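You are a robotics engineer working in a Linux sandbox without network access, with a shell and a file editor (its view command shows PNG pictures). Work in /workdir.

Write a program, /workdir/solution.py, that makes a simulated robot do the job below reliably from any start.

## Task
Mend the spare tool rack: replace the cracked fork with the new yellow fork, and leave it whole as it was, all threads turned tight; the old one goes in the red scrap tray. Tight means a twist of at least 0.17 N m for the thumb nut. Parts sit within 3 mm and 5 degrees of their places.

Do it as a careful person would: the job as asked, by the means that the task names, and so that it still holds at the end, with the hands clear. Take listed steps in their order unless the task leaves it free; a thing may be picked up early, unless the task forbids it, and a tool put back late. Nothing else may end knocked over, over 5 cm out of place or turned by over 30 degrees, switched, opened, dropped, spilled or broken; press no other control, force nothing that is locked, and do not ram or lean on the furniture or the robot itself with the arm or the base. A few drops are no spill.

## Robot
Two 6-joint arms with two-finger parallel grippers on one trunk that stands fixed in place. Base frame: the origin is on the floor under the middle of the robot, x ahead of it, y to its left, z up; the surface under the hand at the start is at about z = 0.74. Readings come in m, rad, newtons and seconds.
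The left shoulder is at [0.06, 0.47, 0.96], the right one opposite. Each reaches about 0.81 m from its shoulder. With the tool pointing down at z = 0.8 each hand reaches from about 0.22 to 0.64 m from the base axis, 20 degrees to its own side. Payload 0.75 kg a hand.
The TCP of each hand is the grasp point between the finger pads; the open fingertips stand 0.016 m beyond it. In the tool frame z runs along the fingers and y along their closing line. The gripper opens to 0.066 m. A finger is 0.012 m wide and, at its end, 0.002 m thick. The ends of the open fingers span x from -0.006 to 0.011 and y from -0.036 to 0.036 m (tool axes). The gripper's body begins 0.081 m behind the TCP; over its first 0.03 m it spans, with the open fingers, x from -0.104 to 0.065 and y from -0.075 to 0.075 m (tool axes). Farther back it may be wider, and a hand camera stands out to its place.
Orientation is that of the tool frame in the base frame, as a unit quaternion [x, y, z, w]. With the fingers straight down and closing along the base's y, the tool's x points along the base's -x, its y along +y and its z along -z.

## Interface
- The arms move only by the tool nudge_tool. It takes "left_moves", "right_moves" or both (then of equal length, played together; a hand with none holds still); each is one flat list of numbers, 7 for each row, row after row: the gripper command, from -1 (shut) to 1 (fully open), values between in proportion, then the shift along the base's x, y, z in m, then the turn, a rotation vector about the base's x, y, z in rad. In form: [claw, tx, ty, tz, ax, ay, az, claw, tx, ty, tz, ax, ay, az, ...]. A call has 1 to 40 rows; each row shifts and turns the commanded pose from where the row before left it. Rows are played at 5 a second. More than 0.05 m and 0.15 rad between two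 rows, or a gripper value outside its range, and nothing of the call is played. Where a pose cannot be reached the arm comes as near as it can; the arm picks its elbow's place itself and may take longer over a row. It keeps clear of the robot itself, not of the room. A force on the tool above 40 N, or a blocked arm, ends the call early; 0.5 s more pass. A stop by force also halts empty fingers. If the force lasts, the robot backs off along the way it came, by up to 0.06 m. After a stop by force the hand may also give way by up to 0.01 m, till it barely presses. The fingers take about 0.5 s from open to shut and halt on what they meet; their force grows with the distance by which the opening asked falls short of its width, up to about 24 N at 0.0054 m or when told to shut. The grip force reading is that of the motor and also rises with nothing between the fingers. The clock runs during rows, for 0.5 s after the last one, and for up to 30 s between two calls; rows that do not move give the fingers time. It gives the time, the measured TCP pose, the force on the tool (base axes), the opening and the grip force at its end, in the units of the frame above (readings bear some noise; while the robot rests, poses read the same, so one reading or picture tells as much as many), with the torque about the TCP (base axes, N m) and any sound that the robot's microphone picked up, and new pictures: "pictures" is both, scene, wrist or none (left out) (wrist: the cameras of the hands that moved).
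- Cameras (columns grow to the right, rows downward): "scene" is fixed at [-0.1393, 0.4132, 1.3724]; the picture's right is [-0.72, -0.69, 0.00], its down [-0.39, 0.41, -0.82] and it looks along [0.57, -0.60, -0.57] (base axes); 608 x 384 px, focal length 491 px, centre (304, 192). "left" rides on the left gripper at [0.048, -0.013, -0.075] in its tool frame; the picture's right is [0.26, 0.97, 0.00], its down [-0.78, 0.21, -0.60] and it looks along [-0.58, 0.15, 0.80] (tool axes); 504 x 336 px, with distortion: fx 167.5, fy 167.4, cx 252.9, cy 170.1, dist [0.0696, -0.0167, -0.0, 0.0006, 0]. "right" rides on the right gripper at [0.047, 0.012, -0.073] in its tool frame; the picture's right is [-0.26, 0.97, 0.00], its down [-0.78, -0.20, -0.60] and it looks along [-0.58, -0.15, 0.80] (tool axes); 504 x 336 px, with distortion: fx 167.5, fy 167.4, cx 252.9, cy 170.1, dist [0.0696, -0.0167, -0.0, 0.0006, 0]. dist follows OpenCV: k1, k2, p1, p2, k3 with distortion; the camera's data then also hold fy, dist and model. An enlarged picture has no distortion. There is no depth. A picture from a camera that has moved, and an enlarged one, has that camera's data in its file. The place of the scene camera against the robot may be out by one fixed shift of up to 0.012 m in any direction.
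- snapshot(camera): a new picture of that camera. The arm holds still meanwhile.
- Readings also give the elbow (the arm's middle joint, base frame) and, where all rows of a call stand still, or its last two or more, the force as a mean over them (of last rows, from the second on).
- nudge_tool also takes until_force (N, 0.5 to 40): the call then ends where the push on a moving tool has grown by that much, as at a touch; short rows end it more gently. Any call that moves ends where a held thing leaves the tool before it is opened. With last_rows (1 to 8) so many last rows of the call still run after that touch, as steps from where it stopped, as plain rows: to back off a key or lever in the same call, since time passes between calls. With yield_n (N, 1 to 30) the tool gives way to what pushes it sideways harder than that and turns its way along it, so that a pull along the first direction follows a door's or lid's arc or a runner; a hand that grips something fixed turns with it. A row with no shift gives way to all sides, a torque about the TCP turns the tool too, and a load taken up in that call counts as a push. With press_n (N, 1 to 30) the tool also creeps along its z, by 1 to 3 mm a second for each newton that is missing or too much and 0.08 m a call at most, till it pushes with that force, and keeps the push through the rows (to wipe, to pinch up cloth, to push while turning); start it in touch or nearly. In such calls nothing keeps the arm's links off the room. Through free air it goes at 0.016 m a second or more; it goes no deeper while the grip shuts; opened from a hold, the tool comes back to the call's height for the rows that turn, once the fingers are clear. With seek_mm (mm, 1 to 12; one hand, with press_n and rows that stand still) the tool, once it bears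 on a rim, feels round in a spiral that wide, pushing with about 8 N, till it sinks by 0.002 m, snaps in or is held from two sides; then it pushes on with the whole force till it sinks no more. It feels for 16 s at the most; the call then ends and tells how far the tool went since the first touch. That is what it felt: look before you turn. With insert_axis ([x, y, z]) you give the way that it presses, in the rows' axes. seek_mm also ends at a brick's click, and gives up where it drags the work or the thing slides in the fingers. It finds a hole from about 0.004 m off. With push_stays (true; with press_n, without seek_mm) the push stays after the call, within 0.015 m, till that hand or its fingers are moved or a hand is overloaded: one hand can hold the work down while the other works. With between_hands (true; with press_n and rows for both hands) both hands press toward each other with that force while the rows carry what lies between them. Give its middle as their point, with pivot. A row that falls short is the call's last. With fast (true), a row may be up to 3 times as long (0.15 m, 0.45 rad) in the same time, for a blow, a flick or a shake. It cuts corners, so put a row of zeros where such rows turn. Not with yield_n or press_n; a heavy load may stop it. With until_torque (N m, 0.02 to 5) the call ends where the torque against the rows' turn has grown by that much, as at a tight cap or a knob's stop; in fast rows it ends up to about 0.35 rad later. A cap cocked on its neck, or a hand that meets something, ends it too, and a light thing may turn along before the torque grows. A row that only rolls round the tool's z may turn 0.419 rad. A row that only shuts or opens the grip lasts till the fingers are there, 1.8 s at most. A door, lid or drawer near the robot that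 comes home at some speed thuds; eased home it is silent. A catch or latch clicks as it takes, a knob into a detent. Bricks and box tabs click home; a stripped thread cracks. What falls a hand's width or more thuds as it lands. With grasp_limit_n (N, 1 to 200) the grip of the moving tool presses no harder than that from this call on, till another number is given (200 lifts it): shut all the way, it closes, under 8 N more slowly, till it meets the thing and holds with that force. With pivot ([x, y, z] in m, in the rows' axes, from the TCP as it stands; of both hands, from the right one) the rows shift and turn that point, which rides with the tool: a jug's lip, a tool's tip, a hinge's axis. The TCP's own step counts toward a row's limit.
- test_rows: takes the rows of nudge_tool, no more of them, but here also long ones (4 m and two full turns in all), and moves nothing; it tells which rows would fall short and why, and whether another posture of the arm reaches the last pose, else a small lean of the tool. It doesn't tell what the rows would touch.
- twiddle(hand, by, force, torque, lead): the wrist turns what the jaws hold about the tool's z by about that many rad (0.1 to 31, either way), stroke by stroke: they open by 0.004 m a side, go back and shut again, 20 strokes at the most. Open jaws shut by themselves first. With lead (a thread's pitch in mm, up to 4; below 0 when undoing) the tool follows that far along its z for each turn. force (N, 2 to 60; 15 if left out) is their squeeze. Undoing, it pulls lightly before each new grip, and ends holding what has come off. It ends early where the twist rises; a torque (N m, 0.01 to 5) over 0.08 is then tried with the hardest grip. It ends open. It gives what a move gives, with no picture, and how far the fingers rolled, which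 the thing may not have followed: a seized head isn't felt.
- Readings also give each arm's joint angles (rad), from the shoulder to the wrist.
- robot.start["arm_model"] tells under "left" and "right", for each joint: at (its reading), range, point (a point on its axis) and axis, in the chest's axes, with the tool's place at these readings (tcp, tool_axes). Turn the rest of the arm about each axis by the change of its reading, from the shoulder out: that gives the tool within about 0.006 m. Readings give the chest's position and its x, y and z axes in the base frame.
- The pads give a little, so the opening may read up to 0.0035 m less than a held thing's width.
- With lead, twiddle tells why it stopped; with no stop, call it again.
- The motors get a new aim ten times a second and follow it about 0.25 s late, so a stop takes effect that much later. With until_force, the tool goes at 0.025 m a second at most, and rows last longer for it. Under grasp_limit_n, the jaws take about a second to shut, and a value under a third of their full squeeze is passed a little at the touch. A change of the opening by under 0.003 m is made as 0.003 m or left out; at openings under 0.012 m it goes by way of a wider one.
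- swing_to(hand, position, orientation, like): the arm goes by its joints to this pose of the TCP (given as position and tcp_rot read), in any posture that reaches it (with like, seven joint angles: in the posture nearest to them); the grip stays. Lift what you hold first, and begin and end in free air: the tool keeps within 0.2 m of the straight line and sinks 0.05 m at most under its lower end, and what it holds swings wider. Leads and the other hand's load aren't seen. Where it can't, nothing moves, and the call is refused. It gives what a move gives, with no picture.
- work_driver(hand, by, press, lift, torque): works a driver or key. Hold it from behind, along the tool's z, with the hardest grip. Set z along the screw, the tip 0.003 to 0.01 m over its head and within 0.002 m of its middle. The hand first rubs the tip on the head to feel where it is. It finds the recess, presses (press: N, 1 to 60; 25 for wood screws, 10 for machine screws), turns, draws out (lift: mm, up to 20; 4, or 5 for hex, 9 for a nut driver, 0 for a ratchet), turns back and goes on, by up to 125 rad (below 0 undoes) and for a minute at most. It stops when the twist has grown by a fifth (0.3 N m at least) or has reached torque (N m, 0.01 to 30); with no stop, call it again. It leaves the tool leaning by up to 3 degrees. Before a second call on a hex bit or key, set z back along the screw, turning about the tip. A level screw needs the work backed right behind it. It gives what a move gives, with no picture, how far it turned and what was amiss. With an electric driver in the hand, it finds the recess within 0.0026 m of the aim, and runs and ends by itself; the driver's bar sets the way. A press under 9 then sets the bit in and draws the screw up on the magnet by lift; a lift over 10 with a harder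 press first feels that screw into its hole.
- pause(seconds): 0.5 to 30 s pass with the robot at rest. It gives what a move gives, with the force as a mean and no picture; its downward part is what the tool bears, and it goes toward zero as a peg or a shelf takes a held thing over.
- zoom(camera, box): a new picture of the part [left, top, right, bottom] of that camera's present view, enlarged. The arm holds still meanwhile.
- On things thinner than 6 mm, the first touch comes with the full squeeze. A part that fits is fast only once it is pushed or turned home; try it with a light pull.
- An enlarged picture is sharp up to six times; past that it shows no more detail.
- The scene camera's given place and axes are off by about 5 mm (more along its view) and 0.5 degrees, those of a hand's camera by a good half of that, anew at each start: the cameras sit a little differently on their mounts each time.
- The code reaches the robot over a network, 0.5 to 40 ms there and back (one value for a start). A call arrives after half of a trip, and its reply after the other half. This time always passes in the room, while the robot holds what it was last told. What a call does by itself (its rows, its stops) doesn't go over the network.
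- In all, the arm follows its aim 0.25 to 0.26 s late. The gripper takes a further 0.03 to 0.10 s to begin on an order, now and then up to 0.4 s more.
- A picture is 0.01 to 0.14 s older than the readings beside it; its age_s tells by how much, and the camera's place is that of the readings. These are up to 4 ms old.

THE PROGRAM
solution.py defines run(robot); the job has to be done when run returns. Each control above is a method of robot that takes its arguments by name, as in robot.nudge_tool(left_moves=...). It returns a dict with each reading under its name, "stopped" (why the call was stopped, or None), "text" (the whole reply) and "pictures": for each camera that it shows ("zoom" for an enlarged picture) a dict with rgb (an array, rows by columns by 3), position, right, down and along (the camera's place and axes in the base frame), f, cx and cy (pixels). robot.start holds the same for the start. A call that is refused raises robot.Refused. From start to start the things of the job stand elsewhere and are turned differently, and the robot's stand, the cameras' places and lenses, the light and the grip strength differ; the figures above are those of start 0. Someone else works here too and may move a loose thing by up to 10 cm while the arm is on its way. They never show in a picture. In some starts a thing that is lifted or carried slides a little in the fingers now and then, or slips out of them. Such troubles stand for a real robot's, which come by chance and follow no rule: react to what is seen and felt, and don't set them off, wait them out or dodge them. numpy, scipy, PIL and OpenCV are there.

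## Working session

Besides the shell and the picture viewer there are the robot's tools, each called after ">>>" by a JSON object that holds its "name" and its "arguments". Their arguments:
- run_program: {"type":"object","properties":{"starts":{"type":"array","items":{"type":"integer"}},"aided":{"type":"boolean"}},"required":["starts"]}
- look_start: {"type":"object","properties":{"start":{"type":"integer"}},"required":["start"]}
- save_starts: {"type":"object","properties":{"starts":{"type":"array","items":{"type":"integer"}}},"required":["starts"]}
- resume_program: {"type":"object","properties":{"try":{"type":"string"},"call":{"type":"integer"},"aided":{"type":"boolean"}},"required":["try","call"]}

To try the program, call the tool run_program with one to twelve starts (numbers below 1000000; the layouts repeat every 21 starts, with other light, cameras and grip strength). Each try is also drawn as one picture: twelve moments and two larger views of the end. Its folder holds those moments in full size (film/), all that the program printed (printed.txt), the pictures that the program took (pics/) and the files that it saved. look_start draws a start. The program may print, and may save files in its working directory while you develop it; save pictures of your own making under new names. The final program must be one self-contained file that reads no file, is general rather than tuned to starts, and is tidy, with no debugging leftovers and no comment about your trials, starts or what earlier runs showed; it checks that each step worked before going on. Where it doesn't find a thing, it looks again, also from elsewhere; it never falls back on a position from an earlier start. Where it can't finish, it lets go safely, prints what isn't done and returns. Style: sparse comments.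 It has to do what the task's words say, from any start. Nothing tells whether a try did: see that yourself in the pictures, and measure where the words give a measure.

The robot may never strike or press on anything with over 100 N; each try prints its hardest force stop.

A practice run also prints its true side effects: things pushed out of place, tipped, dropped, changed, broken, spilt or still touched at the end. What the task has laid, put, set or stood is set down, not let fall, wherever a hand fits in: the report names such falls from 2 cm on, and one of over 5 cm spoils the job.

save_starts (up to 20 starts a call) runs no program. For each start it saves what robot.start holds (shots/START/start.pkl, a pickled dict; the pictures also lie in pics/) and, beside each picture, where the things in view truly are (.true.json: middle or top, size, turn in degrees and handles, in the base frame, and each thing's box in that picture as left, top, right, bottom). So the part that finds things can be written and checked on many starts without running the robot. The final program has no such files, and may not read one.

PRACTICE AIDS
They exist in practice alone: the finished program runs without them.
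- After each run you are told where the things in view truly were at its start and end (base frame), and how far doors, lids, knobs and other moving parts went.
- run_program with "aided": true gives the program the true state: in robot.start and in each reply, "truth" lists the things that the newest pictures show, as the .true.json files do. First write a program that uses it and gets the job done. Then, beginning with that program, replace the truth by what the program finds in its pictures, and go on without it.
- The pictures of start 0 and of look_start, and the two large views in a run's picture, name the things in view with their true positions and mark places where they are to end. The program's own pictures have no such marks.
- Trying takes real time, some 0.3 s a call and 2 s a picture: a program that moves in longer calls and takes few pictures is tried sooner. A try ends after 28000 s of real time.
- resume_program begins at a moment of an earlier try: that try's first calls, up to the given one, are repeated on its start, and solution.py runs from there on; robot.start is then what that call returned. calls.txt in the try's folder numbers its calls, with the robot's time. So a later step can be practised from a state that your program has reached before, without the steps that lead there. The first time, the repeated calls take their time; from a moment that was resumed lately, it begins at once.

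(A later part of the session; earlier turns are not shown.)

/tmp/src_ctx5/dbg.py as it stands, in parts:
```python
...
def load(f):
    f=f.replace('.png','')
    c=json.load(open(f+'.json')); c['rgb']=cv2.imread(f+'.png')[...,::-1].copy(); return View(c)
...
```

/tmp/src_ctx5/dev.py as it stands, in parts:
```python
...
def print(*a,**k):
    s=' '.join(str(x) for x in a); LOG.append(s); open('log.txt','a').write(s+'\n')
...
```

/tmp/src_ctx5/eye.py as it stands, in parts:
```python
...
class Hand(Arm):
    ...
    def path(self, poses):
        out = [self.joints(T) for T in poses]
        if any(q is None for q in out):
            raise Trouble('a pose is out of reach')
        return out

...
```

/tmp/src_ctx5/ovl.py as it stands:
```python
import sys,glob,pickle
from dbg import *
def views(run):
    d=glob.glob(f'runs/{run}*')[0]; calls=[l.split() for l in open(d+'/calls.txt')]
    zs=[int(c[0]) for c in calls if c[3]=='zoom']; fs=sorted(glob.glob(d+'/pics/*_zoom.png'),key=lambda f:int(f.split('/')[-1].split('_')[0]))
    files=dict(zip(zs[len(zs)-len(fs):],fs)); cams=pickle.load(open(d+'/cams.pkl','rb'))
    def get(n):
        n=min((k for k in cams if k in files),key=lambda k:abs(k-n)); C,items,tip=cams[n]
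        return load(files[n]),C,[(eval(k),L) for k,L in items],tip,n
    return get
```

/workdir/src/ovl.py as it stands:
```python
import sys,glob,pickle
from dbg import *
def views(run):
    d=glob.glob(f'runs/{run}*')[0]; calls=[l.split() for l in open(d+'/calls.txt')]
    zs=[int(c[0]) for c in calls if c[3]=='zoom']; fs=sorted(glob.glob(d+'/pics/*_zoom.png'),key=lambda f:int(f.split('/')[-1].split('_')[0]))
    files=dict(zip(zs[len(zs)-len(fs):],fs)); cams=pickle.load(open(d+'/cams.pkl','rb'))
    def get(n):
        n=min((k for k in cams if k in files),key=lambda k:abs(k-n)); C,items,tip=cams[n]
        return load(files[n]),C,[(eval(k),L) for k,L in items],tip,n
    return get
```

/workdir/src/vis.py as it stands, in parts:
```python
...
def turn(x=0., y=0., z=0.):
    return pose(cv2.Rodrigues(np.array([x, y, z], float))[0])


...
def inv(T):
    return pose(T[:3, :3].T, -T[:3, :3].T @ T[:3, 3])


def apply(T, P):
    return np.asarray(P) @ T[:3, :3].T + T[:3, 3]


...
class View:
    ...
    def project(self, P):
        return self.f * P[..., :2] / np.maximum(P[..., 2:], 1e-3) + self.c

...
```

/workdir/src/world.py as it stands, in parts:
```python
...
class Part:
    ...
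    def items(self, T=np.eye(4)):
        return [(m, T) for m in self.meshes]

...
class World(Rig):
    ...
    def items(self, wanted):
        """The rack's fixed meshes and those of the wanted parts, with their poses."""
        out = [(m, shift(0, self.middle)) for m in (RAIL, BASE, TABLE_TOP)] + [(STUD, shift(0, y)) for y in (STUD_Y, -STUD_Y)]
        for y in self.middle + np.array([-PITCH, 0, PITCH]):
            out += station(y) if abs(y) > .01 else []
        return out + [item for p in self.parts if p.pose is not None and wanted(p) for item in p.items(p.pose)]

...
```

View /workdir/pics/a.png

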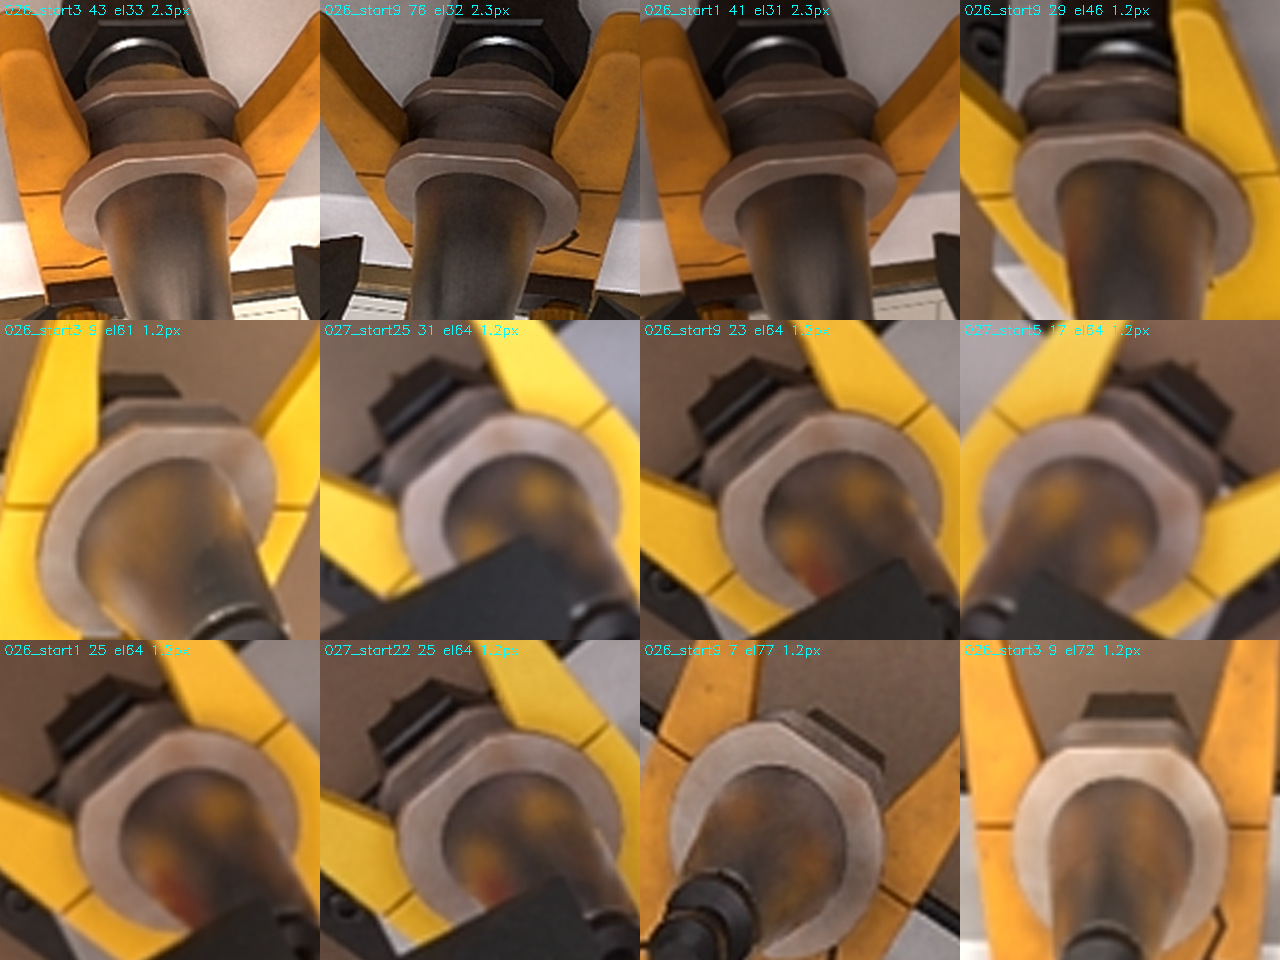

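```bash
cd /workdir; export OMP_NUM_THREADS=1; cat > /tmp/t9.py <<'E'
import sys; sys.path.insert(0,'src')
from ovl import *
def est(view,C,T):
    r,y=np.meshgrid(np.arange(.0185,.0245,.0002),np.linspace(-.009,.009,37)); flat=np.stack([-r,y,np.full_like(r,.012)],-1); S={}
    for a in np.radians(np.arange(-40,40.1,.5)):
        uv=view.project(apply(inv(C)@T@turn(z=a),flat)); b=map_coordinates(view.bright,uv.T[::-1],order=1,mode='nearest').mean(1)
        S[a]=(b[:-2]-b[2:]).max()
    a=max(S,key=S.get); return np.degrees(a),S[a],max(v for k,v in S.items() if abs(k-a)>.17)
out=pickle.load(open('/tmp/flats.pkl','rb')); G={}
for s,el,r,n,L in sorted(out,key=lambda o:o[1]):
    G.setdefault(r,views(r)); v,C,items,tip,n=G[r](n)
    if s>.9: print('el%d %.1fpx %5.1f %.2f %.2f'%(el,s,*est(v,C,L)),end=' | ')
E
python3 /tmp/t9.py
```

```text
el31 2.3px   0.5 0.11 0.08 | el32 2.3px   0.0 0.15 0.09 | el33 2.0px   0.5 0.12 0.08 | el33 2.3px   0.0 0.13 0.08 | el33 2.0px   0.0 0.12 0.06 | el34 1.8px   0.5 0.15 0.08 | el35 1.0px  -2.0 0.07 0.06 | el35 1.0px  -1.5 0.06 0.05 | el36 1.7px  -0.5 0.09 0.07 | el36 1.7px   0.5 0.13 0.08 | el36 1.7px   0.0 0.11 0.08 | el36 1.0px   8.0 0.04 0.04 | el37 1.0px  -1.0 0.07 0.06 | el37 1.0px   3.0 0.06 0.06 | el39 1.1px  13.5 0.06 0.05 | el43 1.0px   2.5 0.07 0.06 | el44 0.9px   5.5 0.06 0.06 | el44 1.0px   2.5 0.07 0.07 | el44 1.1px  -1.0 0.08 0.06 | el45 0.9px  14.0 0.06 0.06 | el45 1.1px   2.0 0.08 0.06 | el45 1.1px   0.5 0.07 0.07 | el46 1.2px   0.0 0.08 0.07 | el46 1.1px   0.5 0.10 0.08 | el46 1.1px  -1.5 0.07 0.05 | el46 0.9px   8.0 0.00 -0.00 | el46 1.1px  -0.5 0.08 0.06 | el46 1.1px  -1.0 0.08 0.06 | el47 1.0px   0.5 0.05 0.04 | el47 1.0px   0.0 0.06 0.05 | el48 1.1px  -1.0 0.08 0.07 | el48 1.0px  -0.5 0.07 0.06 | el55 1.1px   0.5 0.11 0.09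 | el55 1.1px   0.5 0.08 0.07 | el55 1.1px  -0.5 0.09 0.08 | el55 1.1px   1.0 0.12 0.09 | el55 1.1px  -0.5 0.09 0.08 | el56 1.1px   0.5 0.13 0.10 | el56 1.1px   1.0 0.10 0.08 | el56 1.1px   0.0 0.09 0.07 | el56 1.1px   0.0 0.10 0.07 | el56 1.1px   1.0 0.09 0.07 | el56 1.1px   0.0 0.09 0.07 | el56 1.1px   4.0 0.10 0.08 | el57 1.1px  -0.5 0.08 0.07 | el57 1.1px   0.5 0.12 0.07 | el61 1.2px   1.5 0.12 0.09 | el61 1.2px   0.5 0.10 0.07 | el63 1.2px   0.0 0.11 0.08 | el63 1.2px   0.0 0.14 0.10 | el64 1.2px   1.0 0.09 0.08 | el64 1.2px   0.0 0.12 0.10 | el64 1.2px   0.0 0.12 0.08 | el64 1.2px   0.0 0.11 0.09 | el64 1.2px  -0.5 0.12 0.10 | el64 1.2px   0.0 0.11 0.09 | el64 1.2px   2.0 0.10 0.08 | el64 1.2px   0.5 0.12 0.09 | el64 1.2px   0.5 0.12 0.10 | el65 1.1px  -0.5 0.09 0.05 | el65 1.0px   1.0 0.08 0.07 | el66 1.1px   0.5 0.04 0.03 | el66 1.0px   0.5 0.04 0.03 | el66 1.0px   1.0 0.06 0.04 | el71 1.2px   2.0 0.05 0.05 | el72 1.2px   3.0 0.10 0.08 | el72 1.1px  -0.5 0.14 0.10 | el72 1.1px   0.5 0.10 0.08 | el77 1.2px   0.0 0.11 0.07 | el77 1.1px   1.0 0.09 0.06 | el79 1.1px   0.0 0.06 0.05 | el79 1.1px   0.0 0.09 0.07 | el80 1.1px  -0.5 0.06 0.05 | 
```

```bash
cd /workdir; sed -n '/=== seat_holder/,$p' runs/027_start6/log.txt | cut -c1-175 | head -45; sed -n '/=== seat_holder/,$p' runs/027_start22/log.txt | cut -c1-175 | head -20; sed -n '/=== pull_holder/,$p' runs/027_start7/log.txt | cut -c1-175 | head -40
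```

```text
=== seat_holder_ call 277 t 396
    look 281 0.58 [ 0.2  0.7 -0. ] [0.2 0.  0.1]
    measure 282 tool holder 0.66 [-1.9 -0.4  0.1] [ 0.1 -0.  -0. ]
283   412 true seen [0. 0. 0.] [0. 0. 0.] w39.9 | [-87.1   0.8   4. ] [0.  0.  0.1] | ['[-86.   0.   4.] yaw -179 tilt 180']
291   422 true push 0 [ 5.   0.5 -0.4] [0.2 0.2 0.3] w11.9 | [-87.1   0.8   4. ] [0.  0.  0.1] | ['[-86.   0.   4.] yaw -179 tilt 180']
293   424 true push 0 [ 2.4  1.  -0.2] [0.1 0.  0.5] w12.3 | [-87.1   0.8   4. ] [0.  0.  0.1] | ['[-84.   0.   4.] yaw -179 tilt 180']
295   425 true push 0 [ 1.9  1.6 -0.4] [0.2 0.  0.5] w12.9 | [-87.1   0.8   4. ] [0.  0.  0.1] | ['[-82.   0.   4.] yaw -180 tilt 180']
297   427 true push 3 [ 1.7  0.9 -0.5] [0.2 0.  0.3] w12.3 | [-87.1   0.8   4. ] [0.  0.  0.1] | ['[-81.   0.   4.] yaw -179 tilt 180']
299   429 true push 6 [ 1.   1.1 -0.5] [0.1 0.2 0.4] w12.3 | [-87.1   0.8   4. ] [0.  0.  0.1] | ['[-80.   0.   4.] yaw -179 tilt 180']
301   431 true push 9 [ 5.8  0.  -0.3] [0.1 0.1 0.1] w12.6 | [-87.1   0.8   4. ] [0.  0.  0.1] | ['[-75.   0.   4.] yaw -179 tilt 180']
right hand: stopped in row 5 (right hand): the force on the tool passed its limit at 40 N (the readings are from after the stop); the commanded pose is now the measured one
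304   433 true push 9 [-0.5  0.3 -0.1] [ 0.2  0.3 -0.1] w11.9 | [-87.1   0.8   4. ] [0.  0.  0.1] | ['[-75.   0.   4.] yaw -179 tilt 180']
right hand: stopped in row 4 (right hand): the force on the tool passed its limit at 40 N (the readings are from after the stop); the commanded pose is now the measured one
307   435 true push 12 [-0.3  0.4  0.1] [ 0.4  0.3 -0.3] w11.9 | [-87.1   0.8   4. ] [0.  0.  0.1] | ['[-75.   0.   4.] yaw -179 tilt 180']
right hand: stopped in row 4 (right hand): the force on the tool passed its limit at 40 N (the readings are from after the stop); the commanded pose is now the measured one
310   437 true push 15 [-0.1  0.6  0.3] [ 0.2  0.4 -0.2] w11.9 | [-87.1   0.8   4. ] [0.  0.  0.1] | ['[-75.   0.   4.] yaw -179 tilt 180']
right hand: stopped in row 4 (right hand): the force on the tool passed its limit at 40 N (the readings are from after the stop); the commanded pose is now the measured one
313   439 true push 18 [0.9 0.4 1.8] [-0.2  0.3 -0.5] w11.9 | [-87.1   0.8   4. ] [0.  0.  0.1] | ['[-75.   0.   4.] yaw -180 tilt 180']
right hand: stopped in row 4 (right hand): the force on the tool passed its limit at 40 N (the readings are from after the stop); the commanded pose is now the measured one
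316   441 true push 21 [0.  0.2 1.9] [ 0.   0.1 -0.6] w11.9 | [-87.1   0.8   4. ] [0.  0.  0.1] | ['[-75.   0.   4.] yaw -180 tilt 180']
right hand: stopped in row 4 (right hand): the force on the tool passed its limit at 40 N (the readings are from after the stop); the commanded pose is now the measured one
319   443 true push 24 [ 0.  -0.   2.1] [ 0.3  0.1 -0.9] w11.9 | [-87.1   0.8   4. ] [0.  0.  0.1] | ['[-75.   0.   4.] yaw -180 tilt 180']
right hand: stopped in row 4 (right hand): the force on the tool passed its limit at 40 N (the readings are from after the stop); the commanded pose is now the measured one
322   445 true push 27 [ 0.3 -0.4  2.5] [ 0.5 -0.  -1.1] w11.9 | [-87.1   0.8   4. ] [0.  0.  0.1] | ['[-75.   0.   4.] yaw -180 tilt 180']
    look 328 0.55 [0.1 0.2 0.1] [-0. -0.  0.]
    measure 329 tool holder 0.71 [-0.2 -0.   0. ] [ 0.  0. -0.]
330   451 true seen [0. 0. 0.] [0. 0. 0.] w39.9 | [-75.1  -0.    4. ] [ 0.  0. -2.] | ['[-75.   0.   4.] yaw -180 tilt 180']
337   460 true push 0 [ 4.7  0.4 -0. ] [0.  0.1 0.5] w12.3 | [-75.1  -0.    4. ] [ 0.  0. -2.] | ['[-75.   0.   4.] yaw -180 tilt 180']
339   462 true push 0 [ 0.3  0.9 -0.3] [0.1 0.5 0.1] w12.9 | [-75.1  -0.    4. ] [ 0.  0. -2.] | ['[-75.   0.   4.] yaw -180 tilt 180']
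341   463 true push 3 [ 0.3  0.5 -0.4] [ 0.1  0.5 -0.2] w12.3 | [-75.1  -0.    4. ] [ 0.  0. -2.] | ['[-75.   0.   4.] yaw -180 tilt 180']
343   465 true push 6 [ 2.4  1.6 -0.5] [0.4 0.5 0. ] w12.3 | [-75.1  -0.    4. ] [ 0.  0. -2.] | ['[-72.   1.   4.] yaw -180 tilt 180']
345   467 true push 6 [ 16.6 -10.3   1.7] [ 0.  0. -2.] w11.5 | [-75.1  -0.    4. ] [ 0.  0. -2.] | ['[-56.   0.   4.] yaw -165 tilt 180']
    look 351 0.57 [ 0.4 -0.1  0.4] [ 0.  -0.   0.1]
    measure 352 tool holder 0.72 [-0.1 -0.   0. ] [ 0. -0.  0.]
353   472 true seen [0. 0. 0.] [0. 0. 0.] w39.9 | [-57.1  -0.    4. ] [  0.    0.  -23.5] | ['[-56.   0.   4.] yaw -165 tilt 180']
DONE 354 472.4
=== seat_holder_ call 288 t 428
    look 292 0.65 [ 0.3 -0.1 -0.1] [-0.2  0.  -0. ]
    measure 293 tool holder 0.61 [-0.1 -0.  -0. ] [ 0.  0. -0.]
294   445 true seen [0. 0. 0.] [0. 0. 0.] w39.5 | [-83.    0.1   4. ] [0.  0.  4.7] | ['[-83.   0.   4.] yaw 178 tilt 180']
303   456 true push 0 [4.6 0.4 0.7] [-0.   0.1 -0.2] w11.8 | [-83.    0.1   4. ] [0.  0.  4.7] | ['[-83.   0.   4.] yaw 179 tilt 180']
305   458 true push 0 [ 1.2 -2.4  0.8] [-0.3  0.3 -0.2] w12.9 | [-83.    0.1   4. ] [0.  0.  4.7] | ['[-82.   0.   4.] yaw -180 tilt 180']
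307   460 true push 3 [ 1.4 -2.2  1. ] [-0.5  0.3 -0. ] w12.2 | [-83.    0.1   4. ] [0.  0.  4.7] | ['[-81.   0.   4.] yaw -180 tilt 180']
309   462 true push 6 [ 1.3 -2.5  1.2] [-0.7  0.3  0.1] w12.2 | [-83.    0.1   4. ] [0.  0.  4.7] | ['[-80.   0.   4.] yaw -180 tilt 180']
311   464 true push 9 [6.2 0.  2.7] [-0.6  0.3  0.5] w12.5 | [-83.    0.1   4. ] [0.  0.  4.7] | ['[-75.   0.   4.] yaw -180 tilt 180']
left hand: stopped in row 6 (left hand): the force on the tool passed its limit at 40 N (the readings are from after the stop); the commanded pose is now the measured one
314   466 true push 9 [1.9 0.4 2.3] [-0.9  0.2  1.1] w11.8 | [-83.    0.1   4. ] [0.  0.  4.7] | ['[-58.   0.   4.] yaw 170 tilt 180']
left hand: stopped in row 7 (left hand): the force on the tool passed its limit at 40 N (the readings are from after the stop); the commanded pose is now the measured one
317   469 true push 12 [17.5 13.2  5.9] [-0.5 -0.4  3.8] w10.6 | [-83.    0.1   4. ] [0.  0.  4.7] | ['[-57.   0.   4.] yaw 168 tilt 180']
    look 323 0.59 [ 0.6 -0.1 -0.5] [-0.1 -0.1  0.1]
    measure 324 tool holder 0.66 [-0. -0. -0.] [0. 0. 0.]
325   476 true seen [0. 0. 0.] [0. 0. 0.] w39.9 | [-57.  -0.   4.] [ 0.  0. 26.] | ['[-57.   0.   4.] yaw 168 tilt 180']
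DONE 326 476.2
```

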